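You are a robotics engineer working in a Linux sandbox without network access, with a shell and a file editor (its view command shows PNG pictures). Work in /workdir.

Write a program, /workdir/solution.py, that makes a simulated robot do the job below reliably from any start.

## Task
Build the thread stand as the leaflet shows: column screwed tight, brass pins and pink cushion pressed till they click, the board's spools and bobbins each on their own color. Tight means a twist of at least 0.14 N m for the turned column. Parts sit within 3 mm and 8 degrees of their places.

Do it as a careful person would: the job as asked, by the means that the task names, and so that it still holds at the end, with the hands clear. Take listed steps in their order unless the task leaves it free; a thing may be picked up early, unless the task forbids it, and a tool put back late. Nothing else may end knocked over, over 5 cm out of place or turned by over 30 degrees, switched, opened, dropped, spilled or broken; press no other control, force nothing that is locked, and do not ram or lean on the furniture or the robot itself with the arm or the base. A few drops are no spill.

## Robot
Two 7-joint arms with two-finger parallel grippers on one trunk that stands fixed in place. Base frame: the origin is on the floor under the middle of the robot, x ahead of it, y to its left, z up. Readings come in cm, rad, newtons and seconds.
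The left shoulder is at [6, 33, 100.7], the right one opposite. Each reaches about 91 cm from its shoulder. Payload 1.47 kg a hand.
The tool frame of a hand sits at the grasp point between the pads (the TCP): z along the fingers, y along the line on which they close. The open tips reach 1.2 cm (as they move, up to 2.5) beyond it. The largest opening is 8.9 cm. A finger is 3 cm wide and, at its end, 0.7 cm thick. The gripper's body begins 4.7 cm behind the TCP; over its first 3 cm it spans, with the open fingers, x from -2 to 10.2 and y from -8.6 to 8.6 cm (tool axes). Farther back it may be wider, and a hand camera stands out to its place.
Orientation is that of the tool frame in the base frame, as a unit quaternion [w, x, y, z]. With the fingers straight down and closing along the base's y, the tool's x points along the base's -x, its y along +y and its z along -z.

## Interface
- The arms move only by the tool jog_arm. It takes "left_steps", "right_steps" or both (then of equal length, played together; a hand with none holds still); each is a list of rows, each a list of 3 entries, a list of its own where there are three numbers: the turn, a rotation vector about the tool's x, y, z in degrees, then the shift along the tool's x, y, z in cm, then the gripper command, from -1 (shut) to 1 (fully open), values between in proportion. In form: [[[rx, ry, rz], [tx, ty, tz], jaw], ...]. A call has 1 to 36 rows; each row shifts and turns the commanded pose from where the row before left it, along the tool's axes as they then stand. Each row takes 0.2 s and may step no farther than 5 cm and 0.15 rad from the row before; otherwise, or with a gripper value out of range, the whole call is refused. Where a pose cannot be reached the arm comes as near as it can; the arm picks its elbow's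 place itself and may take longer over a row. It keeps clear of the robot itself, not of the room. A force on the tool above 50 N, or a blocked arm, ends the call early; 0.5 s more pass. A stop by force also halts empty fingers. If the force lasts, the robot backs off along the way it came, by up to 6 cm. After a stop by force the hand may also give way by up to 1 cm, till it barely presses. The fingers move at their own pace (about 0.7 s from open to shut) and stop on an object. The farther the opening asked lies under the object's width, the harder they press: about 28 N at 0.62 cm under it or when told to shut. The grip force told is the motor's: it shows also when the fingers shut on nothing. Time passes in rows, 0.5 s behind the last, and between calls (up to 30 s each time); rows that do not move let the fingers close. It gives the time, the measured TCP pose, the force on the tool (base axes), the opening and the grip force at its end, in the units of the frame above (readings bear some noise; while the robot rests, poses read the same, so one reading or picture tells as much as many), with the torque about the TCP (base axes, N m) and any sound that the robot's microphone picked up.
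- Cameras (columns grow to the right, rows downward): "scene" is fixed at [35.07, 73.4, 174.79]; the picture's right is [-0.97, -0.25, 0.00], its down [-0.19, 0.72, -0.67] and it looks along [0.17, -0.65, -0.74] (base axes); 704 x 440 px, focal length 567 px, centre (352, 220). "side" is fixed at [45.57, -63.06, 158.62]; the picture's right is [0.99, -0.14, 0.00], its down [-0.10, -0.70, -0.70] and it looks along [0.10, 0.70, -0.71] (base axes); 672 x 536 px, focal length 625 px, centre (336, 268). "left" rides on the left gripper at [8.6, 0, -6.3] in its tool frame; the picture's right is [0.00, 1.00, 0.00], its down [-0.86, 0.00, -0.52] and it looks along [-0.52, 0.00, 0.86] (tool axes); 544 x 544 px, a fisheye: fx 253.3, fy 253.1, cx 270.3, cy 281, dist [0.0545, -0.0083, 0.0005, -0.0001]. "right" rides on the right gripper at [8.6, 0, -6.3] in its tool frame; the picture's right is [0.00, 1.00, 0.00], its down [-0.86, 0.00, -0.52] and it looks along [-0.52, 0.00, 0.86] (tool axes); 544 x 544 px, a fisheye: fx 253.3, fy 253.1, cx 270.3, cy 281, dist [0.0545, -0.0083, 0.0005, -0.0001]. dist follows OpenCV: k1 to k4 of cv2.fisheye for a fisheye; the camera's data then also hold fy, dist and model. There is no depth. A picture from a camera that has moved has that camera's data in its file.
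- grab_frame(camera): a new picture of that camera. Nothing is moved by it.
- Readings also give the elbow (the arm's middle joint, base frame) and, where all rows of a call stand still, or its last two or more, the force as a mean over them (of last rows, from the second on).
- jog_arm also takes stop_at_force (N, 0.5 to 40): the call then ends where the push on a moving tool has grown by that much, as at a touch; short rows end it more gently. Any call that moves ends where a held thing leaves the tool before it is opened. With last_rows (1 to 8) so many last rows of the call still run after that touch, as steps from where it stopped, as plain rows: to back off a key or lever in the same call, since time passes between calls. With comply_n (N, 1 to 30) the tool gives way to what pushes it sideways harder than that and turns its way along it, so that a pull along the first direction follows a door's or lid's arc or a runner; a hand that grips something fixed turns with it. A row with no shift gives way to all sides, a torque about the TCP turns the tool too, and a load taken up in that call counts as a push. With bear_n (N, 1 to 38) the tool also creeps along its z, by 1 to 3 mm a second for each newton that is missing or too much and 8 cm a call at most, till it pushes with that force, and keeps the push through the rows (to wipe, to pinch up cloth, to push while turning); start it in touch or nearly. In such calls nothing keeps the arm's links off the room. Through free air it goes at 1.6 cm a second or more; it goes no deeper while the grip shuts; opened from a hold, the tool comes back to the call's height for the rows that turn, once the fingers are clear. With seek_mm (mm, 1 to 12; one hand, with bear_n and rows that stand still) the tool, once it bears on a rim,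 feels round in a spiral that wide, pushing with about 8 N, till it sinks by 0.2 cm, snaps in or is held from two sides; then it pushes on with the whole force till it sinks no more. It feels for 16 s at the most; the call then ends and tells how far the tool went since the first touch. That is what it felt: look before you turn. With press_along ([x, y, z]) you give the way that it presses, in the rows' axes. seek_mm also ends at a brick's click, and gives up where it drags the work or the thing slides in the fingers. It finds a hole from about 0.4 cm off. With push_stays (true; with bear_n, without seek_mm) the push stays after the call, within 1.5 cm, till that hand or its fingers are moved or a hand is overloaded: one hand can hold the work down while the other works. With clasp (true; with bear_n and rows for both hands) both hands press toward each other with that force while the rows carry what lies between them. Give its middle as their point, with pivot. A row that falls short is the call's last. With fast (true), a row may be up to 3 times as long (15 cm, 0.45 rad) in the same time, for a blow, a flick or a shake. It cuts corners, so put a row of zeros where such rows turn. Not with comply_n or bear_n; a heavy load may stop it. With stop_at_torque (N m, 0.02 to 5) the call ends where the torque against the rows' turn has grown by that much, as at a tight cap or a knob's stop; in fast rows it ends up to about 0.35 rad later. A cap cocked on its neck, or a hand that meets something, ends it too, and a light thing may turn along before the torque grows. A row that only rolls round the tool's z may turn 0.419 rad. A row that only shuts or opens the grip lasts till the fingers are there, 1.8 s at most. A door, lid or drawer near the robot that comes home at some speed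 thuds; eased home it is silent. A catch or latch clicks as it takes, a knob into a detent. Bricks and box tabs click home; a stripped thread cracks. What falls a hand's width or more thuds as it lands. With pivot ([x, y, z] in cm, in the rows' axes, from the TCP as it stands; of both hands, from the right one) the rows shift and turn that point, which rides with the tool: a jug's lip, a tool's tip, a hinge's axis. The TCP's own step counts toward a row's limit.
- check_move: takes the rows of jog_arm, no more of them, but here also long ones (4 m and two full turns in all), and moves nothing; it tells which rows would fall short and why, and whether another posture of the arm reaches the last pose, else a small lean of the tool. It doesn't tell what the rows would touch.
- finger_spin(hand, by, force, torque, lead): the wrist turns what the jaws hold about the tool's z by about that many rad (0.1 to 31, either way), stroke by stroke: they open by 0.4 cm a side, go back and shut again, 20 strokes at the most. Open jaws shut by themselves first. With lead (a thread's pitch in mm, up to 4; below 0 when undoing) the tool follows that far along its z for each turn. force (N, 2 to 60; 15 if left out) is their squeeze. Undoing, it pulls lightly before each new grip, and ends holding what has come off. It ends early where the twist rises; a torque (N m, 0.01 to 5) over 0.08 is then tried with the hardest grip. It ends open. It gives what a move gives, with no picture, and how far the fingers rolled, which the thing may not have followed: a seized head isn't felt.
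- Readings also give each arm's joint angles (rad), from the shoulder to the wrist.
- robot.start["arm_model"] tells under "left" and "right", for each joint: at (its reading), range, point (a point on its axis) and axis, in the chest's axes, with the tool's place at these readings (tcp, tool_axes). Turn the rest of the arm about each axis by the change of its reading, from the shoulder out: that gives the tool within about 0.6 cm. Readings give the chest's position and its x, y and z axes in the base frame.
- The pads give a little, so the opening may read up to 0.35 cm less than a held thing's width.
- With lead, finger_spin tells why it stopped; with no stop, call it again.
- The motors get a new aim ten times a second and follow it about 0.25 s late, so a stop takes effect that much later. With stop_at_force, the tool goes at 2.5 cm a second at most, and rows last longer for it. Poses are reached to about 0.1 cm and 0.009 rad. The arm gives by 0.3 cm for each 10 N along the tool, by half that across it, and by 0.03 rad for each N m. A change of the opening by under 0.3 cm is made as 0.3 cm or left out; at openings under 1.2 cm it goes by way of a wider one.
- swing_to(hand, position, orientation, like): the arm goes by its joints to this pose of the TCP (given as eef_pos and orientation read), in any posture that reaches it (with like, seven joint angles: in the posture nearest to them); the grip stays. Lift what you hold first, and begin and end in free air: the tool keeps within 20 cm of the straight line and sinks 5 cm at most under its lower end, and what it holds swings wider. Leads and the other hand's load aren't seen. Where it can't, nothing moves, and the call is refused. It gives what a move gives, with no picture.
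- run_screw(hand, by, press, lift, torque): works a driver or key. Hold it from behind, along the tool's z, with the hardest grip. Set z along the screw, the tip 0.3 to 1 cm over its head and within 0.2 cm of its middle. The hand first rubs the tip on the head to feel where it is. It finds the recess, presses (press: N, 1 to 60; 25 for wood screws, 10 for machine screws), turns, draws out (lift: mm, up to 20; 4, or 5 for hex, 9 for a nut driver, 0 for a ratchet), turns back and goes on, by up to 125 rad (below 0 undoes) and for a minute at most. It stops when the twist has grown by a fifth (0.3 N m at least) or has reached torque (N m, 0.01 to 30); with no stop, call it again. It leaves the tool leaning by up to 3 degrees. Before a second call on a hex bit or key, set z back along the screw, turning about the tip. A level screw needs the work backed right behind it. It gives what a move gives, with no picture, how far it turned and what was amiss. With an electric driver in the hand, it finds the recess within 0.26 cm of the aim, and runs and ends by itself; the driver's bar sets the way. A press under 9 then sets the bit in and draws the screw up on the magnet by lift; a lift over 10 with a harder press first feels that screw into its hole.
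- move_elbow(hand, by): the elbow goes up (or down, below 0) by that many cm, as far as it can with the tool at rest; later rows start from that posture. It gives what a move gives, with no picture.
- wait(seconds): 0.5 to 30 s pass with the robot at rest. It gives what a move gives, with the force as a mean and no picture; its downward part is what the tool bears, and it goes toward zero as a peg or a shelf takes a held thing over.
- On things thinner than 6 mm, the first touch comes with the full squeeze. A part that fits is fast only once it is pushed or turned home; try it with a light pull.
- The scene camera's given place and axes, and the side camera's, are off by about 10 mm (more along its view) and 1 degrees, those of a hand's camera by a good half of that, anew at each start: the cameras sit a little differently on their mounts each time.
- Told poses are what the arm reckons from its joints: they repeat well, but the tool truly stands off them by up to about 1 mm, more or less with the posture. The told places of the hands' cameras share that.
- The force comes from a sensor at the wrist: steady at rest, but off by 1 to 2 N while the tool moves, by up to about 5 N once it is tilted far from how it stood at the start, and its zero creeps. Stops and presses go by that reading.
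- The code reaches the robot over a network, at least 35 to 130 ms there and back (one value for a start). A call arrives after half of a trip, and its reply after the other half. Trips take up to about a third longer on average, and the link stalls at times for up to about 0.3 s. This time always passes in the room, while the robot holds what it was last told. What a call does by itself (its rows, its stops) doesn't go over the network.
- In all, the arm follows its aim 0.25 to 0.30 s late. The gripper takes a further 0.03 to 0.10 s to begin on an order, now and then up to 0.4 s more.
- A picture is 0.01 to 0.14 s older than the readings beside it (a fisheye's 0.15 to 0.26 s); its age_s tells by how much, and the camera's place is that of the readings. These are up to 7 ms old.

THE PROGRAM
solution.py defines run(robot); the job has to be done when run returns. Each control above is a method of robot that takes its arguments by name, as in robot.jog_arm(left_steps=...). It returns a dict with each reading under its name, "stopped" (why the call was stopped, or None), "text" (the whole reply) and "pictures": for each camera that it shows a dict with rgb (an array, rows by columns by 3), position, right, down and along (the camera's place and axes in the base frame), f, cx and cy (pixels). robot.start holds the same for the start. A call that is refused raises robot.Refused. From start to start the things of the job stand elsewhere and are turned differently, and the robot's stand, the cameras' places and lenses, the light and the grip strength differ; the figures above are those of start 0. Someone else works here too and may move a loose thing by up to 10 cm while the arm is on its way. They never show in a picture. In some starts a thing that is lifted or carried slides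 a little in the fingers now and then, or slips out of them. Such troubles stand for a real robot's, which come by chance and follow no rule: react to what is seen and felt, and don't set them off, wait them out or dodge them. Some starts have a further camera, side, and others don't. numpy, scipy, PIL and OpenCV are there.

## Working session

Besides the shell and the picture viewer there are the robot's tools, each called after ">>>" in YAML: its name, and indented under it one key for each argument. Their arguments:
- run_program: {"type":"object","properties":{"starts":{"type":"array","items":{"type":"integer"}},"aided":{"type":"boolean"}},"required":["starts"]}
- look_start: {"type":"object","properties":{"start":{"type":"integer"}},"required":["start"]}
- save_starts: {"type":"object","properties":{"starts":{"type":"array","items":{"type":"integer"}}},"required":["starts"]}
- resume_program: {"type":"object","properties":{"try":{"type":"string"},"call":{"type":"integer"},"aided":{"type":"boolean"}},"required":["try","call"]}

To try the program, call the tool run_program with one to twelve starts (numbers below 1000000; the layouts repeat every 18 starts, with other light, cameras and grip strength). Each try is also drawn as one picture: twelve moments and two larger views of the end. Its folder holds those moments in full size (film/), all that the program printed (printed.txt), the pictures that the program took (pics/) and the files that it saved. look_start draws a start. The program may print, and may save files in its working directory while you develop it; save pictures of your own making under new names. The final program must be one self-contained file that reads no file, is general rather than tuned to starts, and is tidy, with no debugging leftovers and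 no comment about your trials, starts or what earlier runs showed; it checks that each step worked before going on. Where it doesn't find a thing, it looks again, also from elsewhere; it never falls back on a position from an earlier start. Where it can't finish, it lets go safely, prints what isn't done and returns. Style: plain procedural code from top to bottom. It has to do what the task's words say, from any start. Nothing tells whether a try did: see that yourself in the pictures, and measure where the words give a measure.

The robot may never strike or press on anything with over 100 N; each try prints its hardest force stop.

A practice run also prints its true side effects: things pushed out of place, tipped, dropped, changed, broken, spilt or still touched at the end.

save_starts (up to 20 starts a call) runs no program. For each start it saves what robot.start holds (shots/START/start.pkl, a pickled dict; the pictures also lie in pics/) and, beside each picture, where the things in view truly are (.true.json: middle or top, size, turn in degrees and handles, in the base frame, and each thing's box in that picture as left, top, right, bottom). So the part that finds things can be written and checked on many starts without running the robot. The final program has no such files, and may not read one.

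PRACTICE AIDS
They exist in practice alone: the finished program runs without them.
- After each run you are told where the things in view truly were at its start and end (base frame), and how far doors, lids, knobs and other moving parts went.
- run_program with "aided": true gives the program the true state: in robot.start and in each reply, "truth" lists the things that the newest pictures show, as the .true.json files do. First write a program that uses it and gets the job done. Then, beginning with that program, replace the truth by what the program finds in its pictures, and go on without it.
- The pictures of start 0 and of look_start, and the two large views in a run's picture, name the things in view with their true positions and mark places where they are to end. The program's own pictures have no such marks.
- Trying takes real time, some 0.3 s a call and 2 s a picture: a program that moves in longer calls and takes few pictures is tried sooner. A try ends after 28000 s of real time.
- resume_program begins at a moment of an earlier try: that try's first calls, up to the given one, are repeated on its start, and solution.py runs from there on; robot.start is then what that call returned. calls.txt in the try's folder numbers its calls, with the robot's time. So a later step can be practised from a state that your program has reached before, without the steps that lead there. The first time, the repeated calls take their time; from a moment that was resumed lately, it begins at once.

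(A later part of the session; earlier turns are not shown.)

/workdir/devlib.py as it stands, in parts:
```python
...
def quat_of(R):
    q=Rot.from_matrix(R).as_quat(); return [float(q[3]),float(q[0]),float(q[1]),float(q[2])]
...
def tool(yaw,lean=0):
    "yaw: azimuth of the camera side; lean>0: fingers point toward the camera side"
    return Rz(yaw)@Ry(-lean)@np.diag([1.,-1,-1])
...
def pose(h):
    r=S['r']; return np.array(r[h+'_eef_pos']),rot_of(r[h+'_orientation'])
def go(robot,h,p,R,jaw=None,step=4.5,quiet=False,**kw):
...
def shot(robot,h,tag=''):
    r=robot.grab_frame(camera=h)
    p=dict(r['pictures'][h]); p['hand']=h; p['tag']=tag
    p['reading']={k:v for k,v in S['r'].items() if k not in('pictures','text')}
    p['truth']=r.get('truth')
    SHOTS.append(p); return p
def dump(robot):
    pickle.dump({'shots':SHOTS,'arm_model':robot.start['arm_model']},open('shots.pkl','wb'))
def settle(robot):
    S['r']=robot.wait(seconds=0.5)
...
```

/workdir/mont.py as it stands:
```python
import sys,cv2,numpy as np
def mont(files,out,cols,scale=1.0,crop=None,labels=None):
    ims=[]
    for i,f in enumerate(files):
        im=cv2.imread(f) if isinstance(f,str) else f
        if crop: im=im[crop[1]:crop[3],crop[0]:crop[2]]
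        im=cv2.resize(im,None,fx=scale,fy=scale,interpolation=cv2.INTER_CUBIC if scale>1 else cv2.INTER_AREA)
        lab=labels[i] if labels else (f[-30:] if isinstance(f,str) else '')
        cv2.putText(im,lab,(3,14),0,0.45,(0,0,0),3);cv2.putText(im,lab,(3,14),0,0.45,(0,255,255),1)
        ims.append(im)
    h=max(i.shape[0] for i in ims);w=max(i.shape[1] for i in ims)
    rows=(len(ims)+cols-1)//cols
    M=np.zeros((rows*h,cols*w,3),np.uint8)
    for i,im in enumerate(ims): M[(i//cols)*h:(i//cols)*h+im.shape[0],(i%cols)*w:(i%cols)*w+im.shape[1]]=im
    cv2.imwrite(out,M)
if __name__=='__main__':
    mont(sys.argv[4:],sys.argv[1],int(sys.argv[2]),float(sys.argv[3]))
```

>>> run_program:
  starts: [0]
  aided: true

```text
start 0: the program ran to its end; ended at 104 s after 95 calls; force stops 0; side effects: none; picture: runs/004_start0/film.png
truly, at the start (base frame, cm): green wooden spool middle [65.0, 20.0, 88.9], turned -103.0 degrees; green plastic bobbin middle [72.3, 27.8, 86.6], turned -14.0 degrees; red wooden spool middle [56.4, 36.1, 87.5], turned 177.0 degrees; red plastic bobbin middle [57.2, -15.4, 87.5], turned -61.0 degrees; blue wooden spool middle [53.8, 24.4, 88.9], turned 176.0 degrees; blue plastic bobbin middle [59.3, 10.4, 87.5], turned 39.0 degrees; yellow wooden spool middle [53.6, 16.7, 88.9], turned 145.0 degrees; yellow plastic bobbin middle [73.0, 22.3, 86.9], turned -90.0 degrees; cushion collar middle [62.0, -28.2, 87.7], turned 138.0 degrees; turned column middle [48.5, -11.1, 88.0], turned -43.0 degrees; brass pin middle [53.2, -13.5, 90.7], turned -90.0 degrees; brass pin middle [53.2, -18.3, 90.7], turned -90.0 degrees; brass pin middle [53.2, -23.1, 90.7], turned -90.0 degrees; brass pin middle [53.2, -27.9,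 90.7], turned -90.0 degrees; pink cushion top middle [70.1, -28.1, 88.9], turned -10.0 degrees; thread stand base middle [59.0, -1.0, 88.5], turned -90.0 degrees
truly, at the end (base frame, cm): green wooden spool middle [65.0, 20.0, 88.9], turned -103.0 degrees; green plastic bobbin middle [72.3, 27.8, 86.6], turned -14.0 degrees; red wooden spool middle [56.4, 36.1, 87.5], turned 177.0 degrees; red plastic bobbin middle [57.2, -15.4, 87.5], turned -61.0 degrees; blue wooden spool middle [53.8, 24.4, 88.9], turned 176.0 degrees; blue plastic bobbin middle [59.3, 10.4, 87.5], turned 39.0 degrees; yellow wooden spool middle [53.6, 16.7, 88.9], turned 145.0 degrees; yellow plastic bobbin middle [73.0, 22.3, 86.9], turned -90.0 degrees; cushion collar middle [62.0, -28.2, 87.7], turned 138.0 degrees; turned column middle [48.5, -11.1, 88.0], turned -43.0 degrees; brass pin middle [53.2, -13.5, 90.7], turned -90.0 degrees; brass pin middle [53.2, -18.3, 90.7], turned -90.0 degrees; brass pin middle [53.2, -23.1, 90.7], turned -90.0 degrees; brass pin middle [53.2, -27.9, 90.7], turned -90.0 degrees; pink cushion top middle [70.1, -28.1, 88.9], turned -10.0 degrees; thread stand base middle [59.0, -1.0, 88.5], turned -90.0 degrees
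8.88 0.0
go right [ 59.    -3.84 101.41] err [-0.03  0.06 -0.04] [ 0.16  0.   -0.16] None F [0.0, -0.1, 0.2] w 8.88 0.0
go right [58.62  -1.658 97.99 ] err [ 0.06  -0.042  0.04 ] [0.26 0.02 0.16] None F [0.3, 0.0, -0.1] w 8.88 0.1
go right [52.636 -1.    97.81 ] err [-0.106  0.05  -0.05 ] [ 0.11 -0.23  0.04] None F [0.6, 0.2, 0.3] w 8.88 0.1
go right [ 48  -8 106] err [-0.05  0.1   0.1 ] [-0.23  0.34  0.23] None F [0.2, -0.4, -0.2] w 8.88 0.1
go right [ 48 -14 104] err [ 0.06 -0.1  -0.1 ] [ 0.11  0.   -0.11] None F [-0.1, -0.2, 0.0] w 8.88 0.0
go right [ 48 -14 104] err [0.03 0.   0.03] [ 0.11  0.   -0.11] None F [0.0, 0.0, -0.2] w 3.08 0.0
go right [ 48 -14 104] err [0.05 0.   0.  ] [-0.16  0.16  0.16] None F [0.3, -0.4, 0.1] w 3.08 0.1
go right [ 48 -14 104] err [-0.05  0.    0.  ] [-0.    0.16 -0.08] None F [0.2, -0.2, -0.2] w 8.84 0.1
go right [ 48 -14 104] err [-0.03 -0.01  0.04] [-0.11  0.11  0.34] None F [-0.1, -0.1, 0.0] w 8.84 0.1
go right [ 48 -14 104] err [-0.06  0.07  0.02] [-0.16  0.   -0.32] None F [0.2, -0.1, 0.1] w 0.0 20.3
go right [ 35 -35 112] err [ 0.   -0.11 -0.04] [0.34 0.   0.  ] None F [0.0, -0.3, -0.1] w 8.88 0.1
go left [ 55.64  -2.94 103.12] err [-0.03  0.11 -0.04] [-0.22 -0.06  0.2 ] None F [-0.7, 0.2, 0.7] w 8.88 0.0
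go left [58.62  -1.658 97.99 ] err [ 0.01  -0.042 -0.01 ] [-0.47  0.13 -0.  ] None F [-0.2, -0.1, 0.0] w 8.88 0.0
go left [ 59.    -3.84 101.41] err [-0.04  0.11 -0.08] [ 0.24  0.08 -0.32] None F [0.0, 0.1, 0.0] w 8.88 0.0
go left [58.585 -0.281 97.984] err [-0.035 -0.069  0.066] [-0.26  0.09 -0.15] None F [-0.2, -0.2, 0.2] w 8.88 0.0
go left [ 57.946  -0.391 103.589] err [ 0.004 -0.019  0.011] [-0.02  0.15  0.27] None F [0.6, -0.5, 0.6] w 8.88 0.1
go left [55.113 -1.    97.152] err [-0.013 -0.01   0.098] [0.08 0.16 0.14] None F [1.4, -0.4, 0.4] w 8.88 0.0
go left [57.806 -1.    97.052] err [-0.056 -0.03  -0.032] [-0.08  0.1  -0.35] None F [0.0, 0.2, 0.1] w 8.88 0.1
go left [ 58.572  -1.247 101.719] err [-0.022 -0.023 -0.059] [-0.03 -0.14 -0.18] None F [0.4, -0.2, 0.1] w 8.88 0.1
go left [59.38  -0.342 97.99 ] err [ 0.05   0.082 -0.03 ] [-0.21  0.14 -0.1 ] None F [-0.1, 0.6, -0.1] w 8.88 0.1
go left [ 59.     1.84 101.41] err [ 0.01 -0.04 -0.  ] [0.16 0.32 0.16] None F [-0.1, 0.4, -0.1] w 8.88 0.0
go left [58.62  -0.342 97.99 ] err [0.02  0.052 0.02 ] [ 0.21  0.14 -0.25] None F [0.0, 0.2, 0.1] w 8.88 0.0
go left [52.636 -1.    97.81 ] err [-0.016 -0.06   0.   ] [-0.36  0.03 -0.03] None F [1.9, 0.1, 0.4] w 8.88 0.1
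```

```bash
cd /workdir; ls runs/004_start0; python3 -c "
import cv2,pickle
from mont import mont
S=pickle.load(open('runs/004_start0/shots.pkl','rb'))['shots']
g=[s for s in S if s['tag']=='grip']
mont([s['rgb'][:,:,::-1].copy() for s in g],'v/a.png',3,1.5,crop=(110,0,440,340))
mont([s['rgb'][:,:,::-1].copy() for s in S if s['tag']=='cal'][::2],'v/b.png',4,0.7)
print(S[0]['position'],S[0]['right'],S[0]['down'],S[0]['along'])
"
```

```text
calls.txt
film
film.png
pics
printed.txt
shots.pkl
solution.py
[ 48.06   5.17 109.48] [ 4.991e-01  8.666e-01 -2.000e-04] [ 0.7413 -0.4268  0.518 ] [ 0.4488 -0.2587 -0.8554]
```

View /workdir/v/a.png

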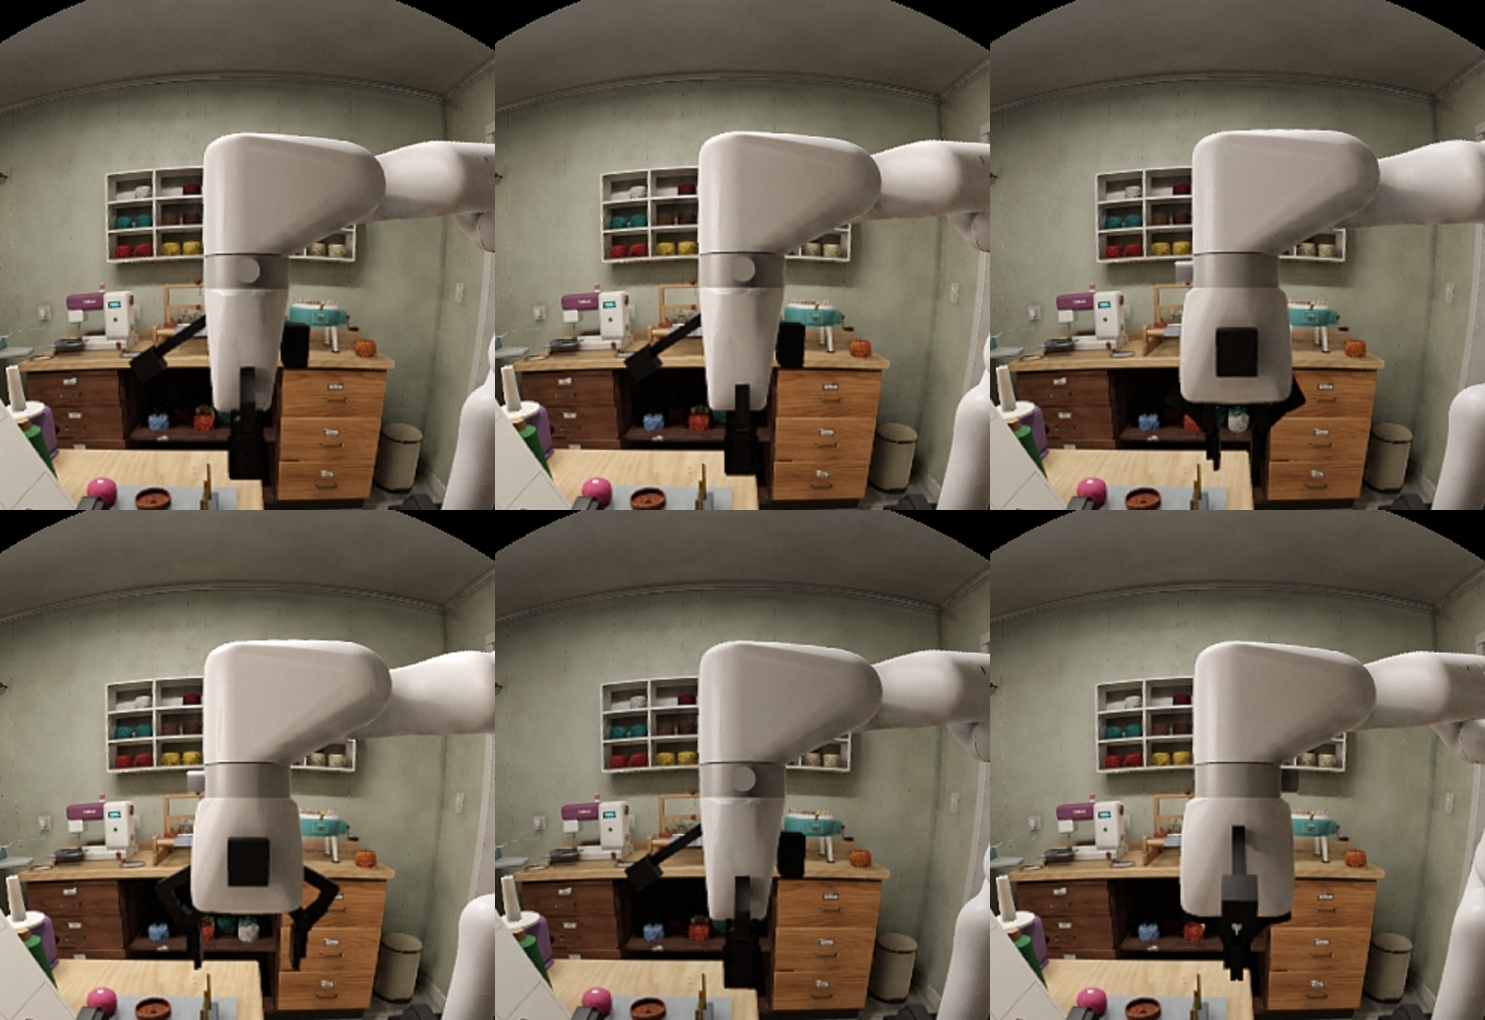

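View /workdir/v/b.png

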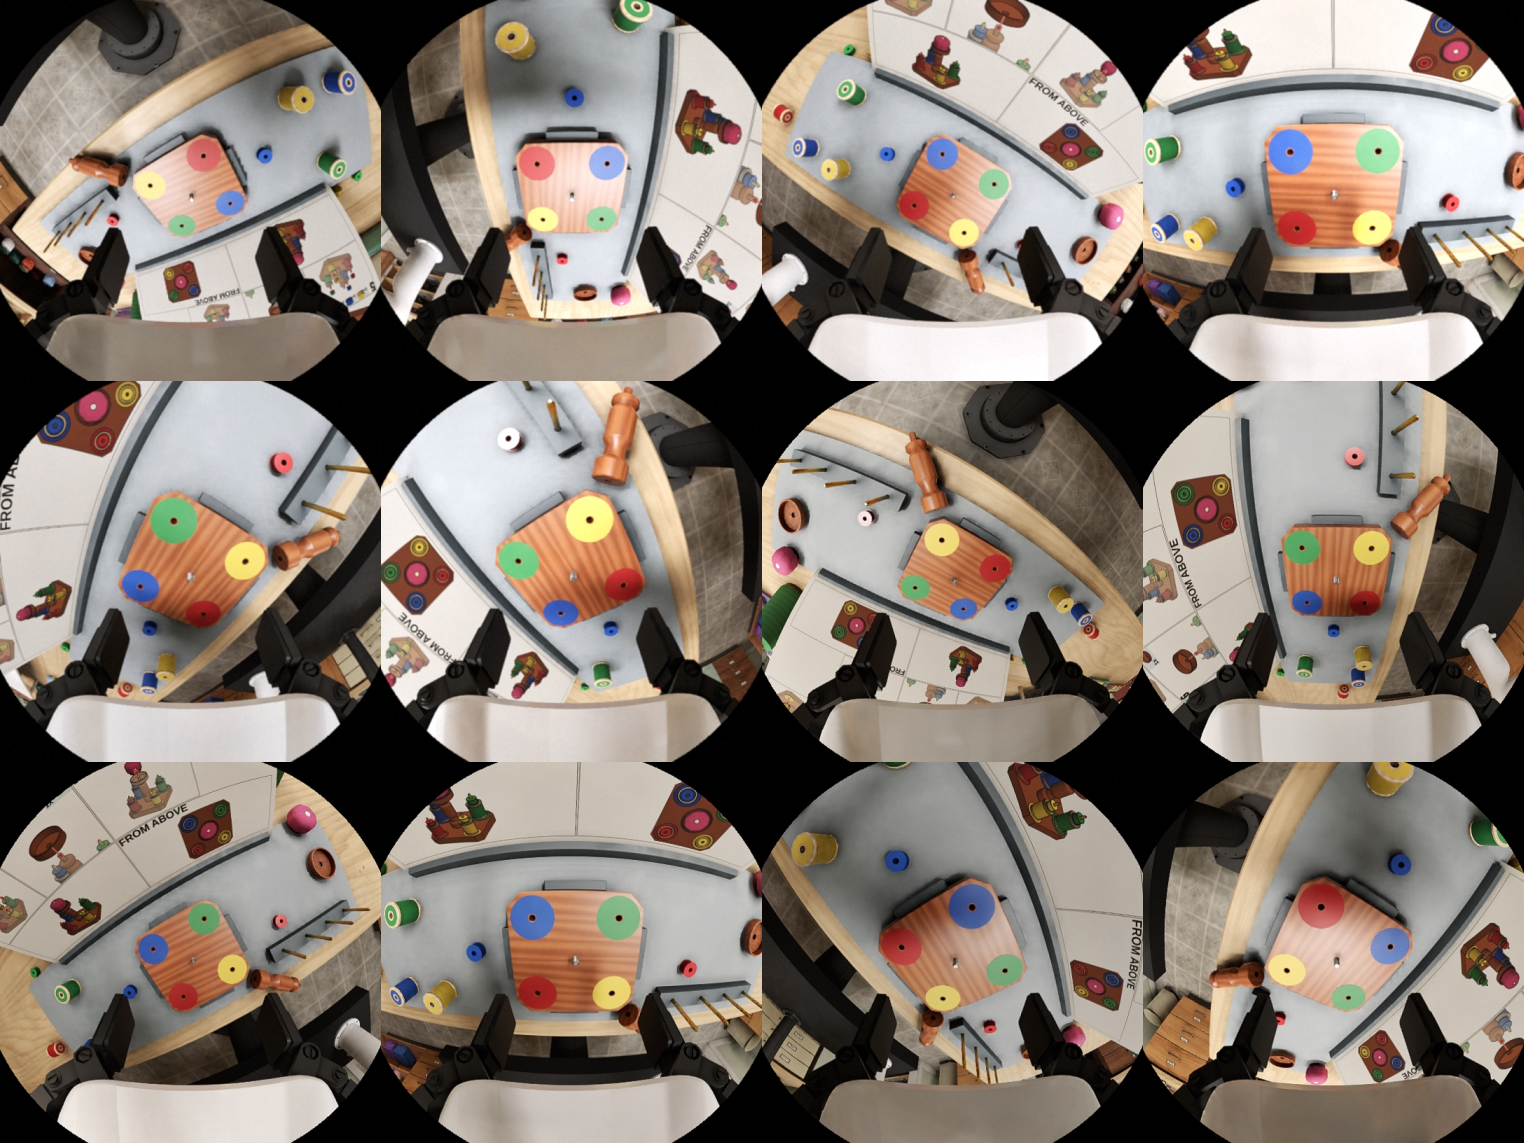

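```bash
cd /workdir; cat > cam0.py <<'E'
import numpy as np, cv2, pickle
from scipy.spatial.transform import Rotation as Rot
from scipy.optimize import least_squares
from scipy.ndimage import map_coordinates
np.set_printoptions(precision=3,suppress=True,linewidth=160)
def campose(s,fix=None):
    A=np.array([s['right'],s['down'],s['along']],float).T
    U,_,V=np.linalg.svd(A); A=U@V
    p=np.array(s['position'],float)
    if fix is not None:
        p=p+A@fix[:3]; A=A@Rot.from_rotvec(fix[3:6]).as_matrix()
    return p,A
def project(s,P,fix=None):
    p,A=campose(s,fix); c=(np.asarray(P)-p)@A
    r=np.hypot(c[...,0],c[...,1])+1e-9
    if 'dist' in s:
        t=np.arctan2(r,c[...,2]); k=s['dist']; t2=t*t
        d=t*(1+t2*(k[0]+t2*(k[1]+t2*(k[2]+t2*k[3]))))/r
    else: d=1/c[...,2]
    uv=np.stack([s['f']*d*c[...,0],s.get('fy',s['f'])*d*c[...,1]],-1)
    if fix is not None and len(fix)>6:
        uv=uv*(1+fix[6])
        if len(fix)>7: uv=uv+fix[7:9]
    return uv+[s['cx'],s['cy']]
def plane_view(s,o,ex,ey,half,res,fix=None):
    n=int(half[0]/res); m=int(half[1]/res)
    u,v=np.meshgrid(np.arange(-n,n+1)*res,np.arange(-m,m+1)*res)
    P=np.array(o)+u[...,None]*np.array(ex)+v[...,None]*np.array(ey)
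    uv=project(s,P,fix).astype(np.float32)
    return cv2.remap(np.ascontiguousarray(s['rgb'][:,:,::-1]),uv[...,0],uv[...,1],cv2.INTER_CUBIC)
def grid(im,half,res,step=1):
    n=int(half[0]/res); m=int(half[1]/res); o=im.copy()
    for k in np.arange(-int(half[0]),int(half[0])+.01,step):
        x=int(round(n+k/res)); cv2.line(o,(x,0),(x,im.shape[0]),(255,255,0) if k%5 else (0,255,255),1)
    for k in np.arange(-int(half[1]),int(half[1])+.01,step):
        y=int(round(m+k/res)); cv2.line(o,(0,y),(im.shape[1],y),(255,255,0) if k%5 else (0,255,255),1)
    return cv2.addWeighted(im,.65,o,.35,0)
E
cat > cal0.py <<'E'
from cam0 import *
S=[s for s in pickle.load(open('runs/004_start0/shots.pkl','rb'))['shots'] if s['tag']=='cal']
sg=np.array([[-1,-1],[-1,1],[1,-1],[1,1]])
def holes(b):
    c,s=np.cos(b[3]),np.sin(b[3])
    xy=sg*b[4]@np.array([[c,s],[-s,c]])+b[:2]
    return np.c_[xy,np.full(4,b[2])]
out={}
for h in ('right','left'):
    V=[s for s in S if s['hand']==h]
    b=np.array([59,-1,88.9,0,4.3])
    obs=[]
    for s in V:
        g=cv2.GaussianBlur(s['rgb'].max(2).astype(np.float32),(0,0),1.5)
        o=[]
        for u in project(s,holes(b)):
            x,y=int(u[0]),int(u[1]); w=g[y-14:y+15,x-14:x+15]
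            j,i=np.unravel_index(w.argmin(),w.shape); o.append([x-14+i,y-14+j])
        obs.append(o)
    obs=np.array(obs,float)
    def res(x): return np.concatenate([(project(s,holes(x[6:]),x[:6])-o).ravel() for s,o in zip(V,obs)])
    r=least_squares(res,np.r_[np.zeros(6),b],loss='soft_l1'); x=r.x
    print(h,x[:3],np.degrees(x[3:6]),x[6:],res(x).std())
    # edge fit of the dots
    x=np.r_[x,2.1]
    a=np.linspace(0,2*np.pi,48,endpoint=False); ring=np.c_[np.cos(a),np.sin(a),0*a]
    for nf in (6,7,9):
      x=np.r_[x[:6],np.zeros(nf-6),x[-6:]]
      for it in range(3):
        E=[]
        for s in V:
            im=cv2.GaussianBlur(s['rgb'].astype(np.float32),(0,0),0.7)
            P=(holes(x[nf:])[:,None]+x[-1]*ring).reshape(-1,3); P2=(holes(x[nf:])[:,None]+x[-1]*np.c_[np.cos(a+.01),np.sin(a+.01),0*a]).reshape(-1,3)
            u=project(s,P,x[:nf]); t=project(s,P2,x[:nf])-u; t/=np.linalg.norm(t,axis=1)[:,None]; n=np.c_[t[:,1],-t[:,0]]
            d=np.arange(-3,3.01,.25); q=u[:,None]+d[None,:,None]*n[:,None]
            c=cv2.remap(im,q[...,0].astype(np.float32),q[...,1].astype(np.float32),cv2.INTER_CUBIC)
            g=np.linalg.norm(c[:,4:]-c[:,:-4],axis=2); k=g[:,1:-1].argmax(1)+1; i=np.arange(len(k))
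            den=g[i,k-1]-2*g[i,k]+g[i,k+1]; off=d[2:-2][k]+.25*np.clip(.5*(g[i,k-1]-g[i,k+1])/np.minimum(den,-1e-6),-1,1)
            E.append((u+off[:,None]*n,n))
        def res2(x): 
            P=(holes(x[nf:])[:,None]+x[-1]*ring).reshape(-1,3)
            return np.concatenate([((project(s,P,x[:nf])-e)*n).sum(1) for s,(e,n) in zip(V,E)])
        x=least_squares(res2,x,loss='cauchy',f_scale=.5).x
      r=res2(x).reshape(len(V),-1)
      print(h,nf,x[:3],np.degrees(x[3:6]),x[6:nf],x[nf:],np.median(abs(r),1))
      if nf==6: out[h]=x[:6]
pickle.dump(out,open('fix0.pkl','wb'))
E
python3 cal0.py
```

```text
right [-0.094  0.446 -0.41 ] [ 0.094 -0.102 -0.092] [59.024 -1.05  88.865  0.008  4.114] 2.723440757825926
right 6 [-0.009  0.368 -0.387] [-0.115 -0.361  0.021] [] [59.006 -1.029 88.92   0.006  4.105  2.144] [0.242 0.192 0.174 0.198 0.234 0.235 0.275 0.283 0.252 0.284 0.32  0.221]
right 7 [-0.004  0.363 -0.379] [-0.12  -0.37   0.023] [0.007] [59.006 -1.029 88.915  0.006  4.076  2.128] [0.247 0.174 0.173 0.174 0.215 0.25  0.267 0.268 0.254 0.297 0.317 0.23 ]
right 9 [-0.018  0.348 -0.358] [ 0.66  -0.98   0.099] [ 0.    -2.83  -3.637] [59.007 -1.028 88.92   0.004  4.1    2.141] [0.251 0.209 0.184 0.178 0.228 0.211 0.269 0.269 0.253 0.301 0.319 0.221]
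left [-0.329  0.178 -0.881] [ 0.292 -0.18  -0.049] [59.038 -1.048 88.898  0.003  4.129] 3.8491622702684243
left 6 [-0.297  0.07  -0.77 ] [ 0.029 -0.28   0.273] [] [59.025 -1.025 88.932 -0.002  4.106  2.146] [0.184 0.201 0.189 0.212 0.194 0.197 0.181 0.213 0.208 0.198 0.207 0.131]
left 7 [-0.289  0.063 -0.782] [ 0.01  -0.287  0.301] [0.011] [59.025 -1.025 88.922 -0.002  4.062  2.124] [0.195 0.216 0.2   0.222 0.197 0.207 0.17  0.198 0.189 0.173 0.186 0.155]
left 9 [-0.297  0.056 -0.766] [ 0.448 -0.66   0.319] [ 0.007 -1.731 -2.032] [59.024 -1.025 88.928 -0.003  4.079  2.132] [0.183 0.205 0.203 0.21  0.194 0.196 0.156 0.191 0.178 0.19  0.188 0.144]
```

```bash
cd /workdir; cat > t.py <<'E'
from cam0 import *
from mont import mont
fix=pickle.load(open('fix0.pkl','rb'))
g=[s for s in pickle.load(open('runs/004_start0/shots.pkl','rb'))['shots'] if s['tag']=='grip']
ims=[]
for i in (1,2,3):
    s=dict(g[i]); s['rgb']=(255*(s['rgb']/255.)**.6).astype(np.uint8)
    ims.append(grid(plane_view(s,[48,-14,114],[1,0,0],[0,0,-1],(13,16),.05,fix['left']),(13,16),.05))
print(campose(g[0],fix['left'])[0])
mont(ims,'v/a.png',3,1)
E
python3 t.py
```

```text
[ 48.376  20.333 119.603]
```

View /workdir/v/a.png

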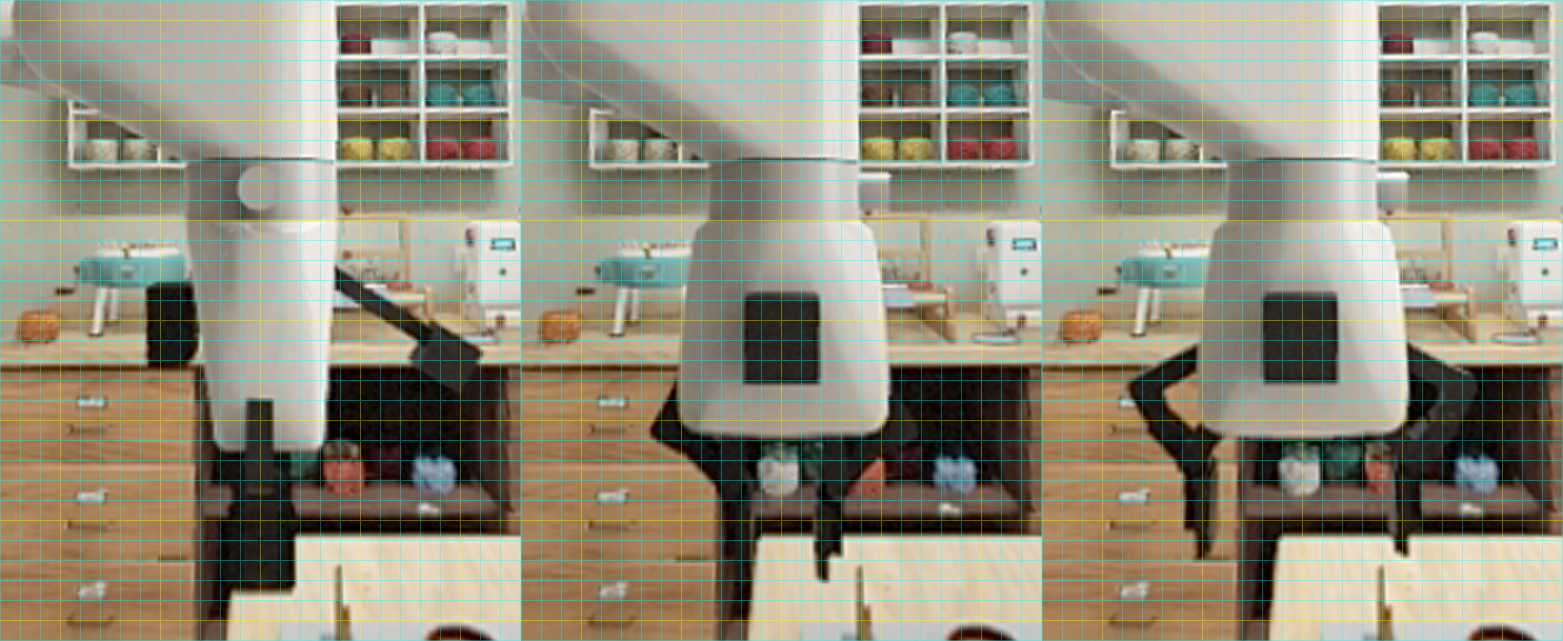

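```bash
cd /workdir
cat devlib.py > solution.py; cat >> solution.py <<'E'
def J(w): return w/4.44-1
def run(robot):
    S['r']=robot.start
    h='right'
    S['r']=robot.swing_to(hand='left',position=[48,30,115],orientation=quat_of(tool(-90,0)))
    go(robot,'left',[48,15,112],tool(-90,100))
    go(robot,h,[50,-15,112],tool(120))
    for yaw,d in ((90,12.5),(47,12.5),(-43,13)):
        R=tool(yaw,0); p=np.array([48.5,-11.1,88])+[0,0,d]-R@np.array([8.6,0,-6.3])
        go(robot,h,p+[0,0,8],R); 
        if yaw!=-43: p[2]=max(p[2],97.5)
        else: p[2]=97
        go(robot,h,p,R); settle(robot); shot(robot,h,'column'); go(robot,h,p+[0,0,8],R)
    for name,p,w,yaw,lean in (('bobbin',[57.2,-15.4,89.6],2,90,0),('pin',[53.2,-18.3,95],.5,0,0),('collar',[62,-28.2,89.7],5.6,90,0),('cushion',[70.1,-28.1,90.4],4.7,60,0)):
        p=np.array(p,float); R=tool(yaw,lean)
        go(robot,h,[p[0]-2,p[1],104],R,J(w+1.2)); 
        go(robot,h,p+[0,0,6],R); settle(robot); shot(robot,h,name+' above')
        go(robot,h,p,R,step=1.5,stop_at_force=8)
        go(robot,h,p,R,-1); print(S['r']['text'][-0:].split('right_eef')[0][-0:][:0], S['r']['right_width'])
        go(robot,h,p+[0,0,3],R,step=1)
        go(robot,h,[p[0]-2,p[1],108],R); settle(robot); shot(robot,h,name+' held')
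        go(robot,h,[48,-10,122],tool(-90 if name!='pin' else -90))
        go(robot,h,[48.4,12,123.5 if name!='pin' else 126],tool(-90)); settle(robot); shot(robot,'left',name+' side')
        go(robot,h,[48.4,8,121],tool(-90,-50)); settle(robot); shot(robot,'left',name+' under')
        go(robot,h,[48,-10,122],tool(-90))
        go(robot,h,[p[0]-2,p[1],108],R)
        go(robot,h,p+[0,0,3],R); go(robot,h,p+[0,0,3],R)
        go(robot,h,p-[0,0,.2],R,step=1,stop_at_force=4)
        go(robot,h,pose(h)[0],R,J(w+1.2))
        go(robot,h,[p[0],p[1],104],R)
    dump(robot)
E
```

```text
(no output)
```

>>> run_program:
  starts: [0]
  aided: true

```text
start 0: the program ran to its end; ended at 164 s after 114 calls; force stops 0; side effects: thread column on the floor; picture: runs/005_start0/film.png
truly, at the start (base frame, cm): green wooden spool middle [65.0, 20.0, 88.9], turned -103.0 degrees; green plastic bobbin middle [72.3, 27.8, 86.6], turned -14.0 degrees; red wooden spool middle [56.4, 36.1, 87.5], turned 177.0 degrees; red plastic bobbin middle [57.2, -15.4, 87.5], turned -61.0 degrees; blue wooden spool middle [53.8, 24.4, 88.9], turned 176.0 degrees; blue plastic bobbin middle [59.3, 10.4, 87.5], turned 39.0 degrees; yellow wooden spool middle [53.6, 16.7, 88.9], turned 145.0 degrees; yellow plastic bobbin middle [73.0, 22.3, 86.9], turned -90.0 degrees; cushion collar middle [62.0, -28.2, 87.7], turned 138.0 degrees; turned column middle [48.5, -11.1, 88.0], turned -43.0 degrees; brass pin middle [53.2, -13.5, 90.7], turned -90.0 degrees; brass pin middle [53.2, -18.3, 90.7], turned -90.0 degrees; brass pin middle [53.2, -23.1, 90.7], turned -90.0 degrees; brass pin middle [53.2, -27.9, 90.7], turned -90.0 degrees; pink cushion top middle [70.1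, -28.1, 88.9], turned -10.0 degrees; thread stand base middle [59.0, -1.0, 88.5], turned -90.0 degrees
truly, at the end (base frame, cm): green wooden spool middle [65.0, 20.0, 88.9], turned -103.0 degrees; green plastic bobbin middle [72.3, 27.8, 86.6], turned -14.0 degrees; red wooden spool middle [56.4, 36.1, 87.5], turned 177.0 degrees; red plastic bobbin middle [49.7, -18.7, 87.5], turned 53.0 degrees; blue wooden spool middle [53.8, 24.4, 88.9], turned 176.0 degrees; blue plastic bobbin middle [59.3, 10.4, 87.5], turned 39.0 degrees; yellow wooden spool middle [53.6, 16.7, 88.9], turned 145.0 degrees; yellow plastic bobbin middle [73.0, 22.3, 86.9], turned -90.0 degrees; cushion collar middle [62.1, -28.1, 87.7], turned 135.0 degrees; turned column middle [4.1, -34.1, 1.4], turned -45.0 degrees; brass pin middle [53.2, -13.5, 90.7], turned -90.0 degrees; brass pin middle [53.2, -18.1, 90.7], turned -90.0 degrees; brass pin middle [53.2, -23.1, 90.7], turned -90.0 degrees; brass pin middle [53.2, -27.9, 90.7], turned -90.0 degrees; pink cushion top middle [70.1, -28.1, 88.9], turned -18.0 degrees; wool cone middle [82.0, -28.0, 93.5], turned 90.0 degrees
2  89.5] err [0.06 0.06 0.15] [-0.16  0.    0.08] stopped in row 4 (right hand): the force on the tool changed by as much as was asked; the commanded pose now lies on the row's line, as far along as the tool got F [0.4, 0.0, 0.5] w 5.4 27.0
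go right [ 62.06 -28.14  89.65] err [-0.02 -0.01 -0.02] [ 0.32 -0.16  0.16] None F [0.1, 0.2, 0.0] w 6.84 0.1
go right [ 62.  -28.2 104. ] err [-0.06 -0.17  0.09] [-0.24  0.24 -0.  ] None F [-0.1, 0.0, -0.1] w 6.84 0.0
go right [ 68.1 -28.1 104. ] err [ 0.02  0.12 -0.14] [ 0.17 -0.3  -0.16] None F [-0.1, 0.3, 0.1] w 5.92 0.1
go right [ 70.1 -28.1  96.4] err [0.   0.05 0.07] [-0.1  -0.06 -0.26] None F [0.3, 0.1, 0.6] w 5.92 0.1
go right [ 70.1 -28.1  90.4] err [0.07 0.1  0.76] [-0.47  1.05 -0.41] stopped in row 5 (right hand): the force on the tool changed by as much as was asked; the commanded pose now lies on the row's line, as far along as the tool got F [-3.6, -0.5, 0.4] w 5.92 0.0
go right [ 70.1 -28.1  90.4] err [0.04 0.08 0.86] [-0.37  0.18 -0.1 ] None F [-6.1, 0.3, 11.1] w 4.68 27.9
 4.68
go right [ 70.1 -28.1  93.4] err [-0.04 -0.13 -0.83] [ 0.83 -0.98  0.51] None F [0.2, 0.2, -0.5] w 4.68 27.8
go right [ 68.1 -28.1 108. ] err [0.03 0.06 0.04] [ 0.37 -0.18 -0.1 ] None F [0.2, 0.6, -0.9] w 4.68 27.7
go right [ 48 -10 122] err [ 0.01  0.08 -0.18] [ 0.08  0.4  -0.08] None F [0.1, -0.1, -0.5] w 4.64 27.1
go right [ 48.4  12.  123.5] err [ -0.36 -13.35  -0.84] [ 0.32 -0.16  0.  ] None F [-0.2, 0.0, -0.3] w 4.64 27.5
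go right [ 48.4   8.  121. ] err [0.07 0.05 0.03] [ 0.03 -0.05  0.07] None F [-0.1, -0.1, -0.5] w 4.64 27.5
go right [ 48 -10 122] err [-0.09 -0.09 -0.05] [-0.16 -0.16  0.4 ] None F [0.1, 0.3, -0.5] w 4.64 27.7
go right [ 68.1 -28.1 108. ] err [0.05 0.21 0.05] [-0.27  0.24 -0.16] None F [0.1, 0.3, -0.4] w 4.6 26.7
go right [ 70.1 -28.1  93.4] err [ 0.01 -0.15 -0.01] [ 0.17 -0.3  -0.1 ] None F [-0.2, 0.3, -0.3] w 4.6 26.7
go right [ 70.1 -28.1  93.4] err [-0.09  0.04  0.  ] [-0.06  0.1  -0.  ] None F [-0.5, -0.1, -0.4] w 4.6 26.1
go right [ 70.1 -28.1  90.2] err [-0.02  0.07  1.12] [-0.4   0.69 -0.26] stopped in row 4 (right hand): the force on the tool changed by as much as was asked; the commanded pose now lies on the row's line, as far along as the tool got F [-0.8, -0.5, 0.5] w 4.6 26.3
go right [ 70.08 -28.03  91.32] err [-0.01 -0.04  0.08] [-0.04 -0.16 -0.16] None F [-3.4, 0.0, 2.3] w 5.92 0.0
go right [ 70.1 -28.1 104. ] err [ 0.16 -0.02 -0.07] [ 0.3  -0.75  0.25] None F [-0.4, 0.2, 0.0] w 5.92 0.1
```

```bash
cd /workdir; head -50 runs/005_start0/printed.txt | sed 's/the force on the tool changed.*got//' | cut -c1-150; python3 -c "
import cv2,pickle
from mont import mont
S=pickle.load(open('runs/005_start0/shots.pkl','rb'))['shots']
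mont([s['rgb'][:,:,::-1].copy() for s in S],'v/a.png',5,.68,labels=[s['tag'] for s in S])
for s in S: print(s['tag'],[(t['centre'],t['tilt']) for t in s['truth'] if 'column' in t['name']])
"
```

```text
go left [ 48  15 112] err [ 0.06  0.01 -0.03] [ 0.35  0.1  -0.08] None F [3.5, 1.7, -3.2] w 8.88 0.1
go right [ 50 -15 112] err [0.01 0.   0.13] [-0.08  0.31  0.1 ] None F [0.2, -0.2, 0.3] w 8.88 0.1
go right [ 48.5 -19.7 102.2] err [-0.07 -0.02 -0.1 ] [ 0.16 -0.16 -0.16] None F [0.2, 0.0, -0.2] w 8.88 0.0
go right [ 48.5 -19.7  97.5] err [ 0.09 -0.1   0.01] [-0.41  0.08  0.16] None F [0.3, 0.1, 0.3] w 8.88 0.1
go right [ 48.5 -19.7 105.5] err [ 0.04  0.09 -0.05] [ 0.24 -0.08 -0.32] None F [0.2, 0.1, -0.2] w 8.88 0.0
go right [ 42.635 -17.39  102.2  ] err [-0.015 -0.01   0.04 ] [ 0.05 -0.11  0.33] None F [0.2, 0.0, 0.4] w 8.88 0.1
go right [ 42.635 -17.39   97.5  ] err [0.025 0.03  0.08 ] [-0.15  0.06 -0.29] None F [0.0, -0.2, 0.1] w 8.88 0.0
go right [ 42.635 -17.39  105.5  ] err [-0.045 -0.06  -0.03 ] [-0.15  0.06  0.23] None F [-0.1, 0.3, -0.2] w 8.88 0.0
go right [ 42.21   -5.235 102.7  ] err [0.02  0.095 0.08 ] [-0.19 -0.17  0.07] None F [0.2, 0.0, 0.1] w 8.88 0.0
go right [42.21  -5.235 97.   ] err [ 0.02  -0.025 -0.04 ] [ 0.11 -0.04 -0.08] None F [0.0, -0.1, -0.3] w 8.88 0.1
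go right [ 42.21   -5.235 105.   ] err [-0.01  -0.075  0.   ] [ 0.11 -0.04 -0.08] None F [0.2, 0.1, -0.5] w 8.88 0.1
go right [ 55.2 -15.4 104. ] err [0.   0.01 0.06] [-0.   -0.16 -0.16] None F [0.1, -0.1, 0.2] w 3.2 0.0
go right [ 57.2 -15.4  95.6] err [0.04 0.02 0.07] [ 0.  0. -0.] None F [0.4, -0.1, -0.5] w 3.2 0.1
go right [ 57.2 -15.4  89.6] err [0.06 0.04 0.59] [ 0.08 -0.08 -0.  ] stopped in row 4 (right hand):  F [-0.2, -0.1, 0.2] w 3.2 0.2
go right [ 57.2 -15.4  89.6] err [0.08 0.05 0.54] [-0.24  0.08 -0.  ] None F [-1.8, -0.6, 9.1] w 1.92 27.3
 1.92
go right [ 57.2 -15.4  92.6] err [-0.13 -0.12 -0.58] [ 0.32 -0.   -0.  ] None F [0.2, -0.3, -0.2] w 1.92 27.6
go right [ 55.2 -15.4 108. ] err [-0.05 -0.04  0.06] [-0.08  0.08 -0.  ] None F [0.1, -0.1, -0.1] w 1.92 27.4
go right [ 48 -10 122] err [-0.01  0.04 -0.03] [0.08 0.24 0.32] None F [0.0, -0.3, -0.1] w 1.92 27.3
go right [ 48.4  12.  123.5] err [ -0.31 -13.1   -0.9 ] [ 0.08 -0.08  0.16] None F [-0.2, 0.0, 0.0] w 1.92 27.9
go right [ 48.4   8.  121. ] err [0.01 0.   0.01] [ 0.03 -0.05  0.07] None F [0.0, -0.3, -0.3] w 1.92 27.8
go right [ 48 -10 122] err [ 0.04 -0.04 -0.01] [-0.32 -0.32  0.16] None F [0.4, -0.2, 0.1] w 1.92 27.7
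go right [ 55.2 -15.4 108. ] err [-2.93  2.33  5.49] [  0.09  -0.26 -74.83] stopped in row 15 (right hand): the held thing left the tool; the commande
go right [ 57.2 -15.4  92.6] err [-4.93  2.3  20.89] [  0.09  -0.26 -74.83] None F [0.1, -0.2, 0.1] w 0.0 22.5
go right [ 57.2 -15.4  92.6] err [-4.93  2.3  20.9 ] [  0.09  -0.26 -74.83] None F [0.1, 0.0, -0.1] w 0.0 22.3
go right [ 57.2 -15.4  89.4] err [-4.93  2.3  24.09] [  0.09  -0.26 -74.83] None F [0.1, 0.0, 0.1] w 0.0 22.6
go right [ 52.27 -13.1  113.49] err [0. 0. 0.] [  0.09  -0.26 -74.83] None F [0.1, 0.0, 0.1] w 3.2 0.0
go right [ 57.2 -15.4 104. ] err [-4.93  2.3   9.49] [  0.09  -0.26 -74.83] None F [0.0, 0.1, 0.0] w 3.2 0.0
go right [ 51.2 -18.3 104. ] err [1.06 5.2  9.49] [  -0.17   -0.33 -164.83] None F [0.3, -0.1, 0.0] w 1.68 0.0
go right [ 53.2 -18.3 101. ] err [-0.94  5.2  12.49] [  -0.17   -0.33 -164.83] None F [0.2, 0.0, -0.1] w 1.68 0.0
go right [ 53.2 -18.3  95. ] err [-0.93  5.2  18.49] [  -0.17   -0.33 -164.83] None F [0.1, 0.0, 0.0] w 1.68 0.0
go right [ 53.2 -18.3  95. ] err [-0.94  5.2  18.49] [  -0.17   -0.33 -164.83] None F [-0.1, 0.1, -0.1] w 0.0 22.6
 0.0
go right [ 53.2 -18.3  98. ] err [-0.94  5.2  15.49] [  -0.17   -0.33 -164.83] None F [0.1, 0.1, -0.1] w 0.0 22.6
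go right [ 51.2 -18.3 108. ] err [1.06 5.2  5.49] [  -0.17   -0.33 -164.83] None F [0.1, 0.2, -0.1] w 0.0 22.7
go right [ 48 -10 122] err [-0.03  0.08 -0.04] [-0.    0.32 -0.08] None F [0.3, -0.3, 0.1] w 0.0 22.7
go right [ 48.4  12.  126. ] err [ -0.35 -14.82  -2.64] [ 0.08 -0.24  0.  ] None F [0.3, -0.2, 0.0] w 0.0 22.2
go right [ 48.4   8.  121. ] err [ 0.02  0.01 -0.06] [ 0.   -0.01  0.  ] None F [0.0, -0.4, -0.1] w 0.0 21.8
go right [ 48 -10 122] err [-0.09 -0.07  0.01] [ 0.08 -0.08  0.16] None F [0.2, 0.2, 0.0] w 0.0 22.5
go right [ 51.2 -18.3 108. ] err [-0.03 -0.02 -0.03] [ 0.23 -0.23 -0.34] None F [0.0, 0.2, 0.1] w 0.0 22.6
go right [ 53.2 -18.3  98. ] err [0.01 0.   0.01] [-0.46 -0.23  0.34] None F [0.2, 0.0, 0.0] w 0.0 22.4
go right [ 53.2 -18.3  98. ] err [-0.01 -0.04  0.04] [ 0.23  0.23 -0.23] None F [0.2, -0.3, 0.3] w 0.0 23.3
go right [ 53.2 -18.3  94.8] err [0.05 0.04 2.09] [ 0.23  0.23 -0.23] stopped in row 3 (right hand):  F [0.1, -0.1, 0.7] w 0.0 22.1
go right [ 53.25 -18.26  96.89] err [-0.06 -0.02  0.01] [-0.34 -0.23  0.34] None F [0.2, -0.1, 0.0] w 1.68 0.0
go right [ 53.2 -18.3 104. ] err [-0.05 -0.08 -0.01] [ 0.23  0.23 -0.11] None F [0.1, 0.1, -0.3] w 1.68 0.1
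go right [ 60.  -28.2 104. ] err [ 0.07  0.02 -0.04] [0.32 0.16 0.16] None F [0.1, 0.3, -0.4] w 6.84 0.1
go right [ 62.  -28.2  95.7] err [ 0.02  0.03 -0.02] [-0.08 -0.41 -0.  ] None F [0.0, -0.1, 0.1] w 6.84 0.1
go right [ 62.  -28.2  89.7] err [-0.03 -0.08 -0.06] [ 0.16 -0.   -0.  ] None F [0.1, 0.1, 0.1] w 6.84 0.0
go right [ 62.  -28.2  89.7] err [0.06 0.1  0.04] [ 0.    0.16 -0.  ] None F [-0.1, 0.1, 0.1] w 5.48 27.7
 5.48
column [([48.5, -11.1, 88.0], 102)]
column [([48.5, -11.1, 88.0], 102)]
column [([48.5, -11.1, 88.0], 102)]
bobbin above [([48.5, -11.1, 88.0], 102)]
bobbin held [([48.5, -11.1, 88.0], 102)]
bobbin side [([48.5, -11.1, 88.0], 102)]
bobbin under [([48.5, -11.1, 88.0], 102)]
pin above [([4.1, -34.1, 1.4], 91)]
pin held [([4.1, -34.1, 1.4], 91)]
pin side [([4.1, -34.1, 1.4], 91)]
pin under [([4.1, -34.1, 1.4], 91)]
collar above [([4.1, -34.1, 1.4], 91)]
collar held [([4.1, -34.1, 1.4], 91)]
collar side [([4.1, -34.1, 1.4], 91)]
collar under [([4.1, -34.1, 1.4], 91)]
cushion above [([4.1, -34.1, 1.4], 91)]
cushion held [([4.1, -34.1, 1.4], 91)]
cushion side [([4.1, -34.1, 1.4], 91)]
cushion under [([4.1, -34.1, 1.4], 91)]
```

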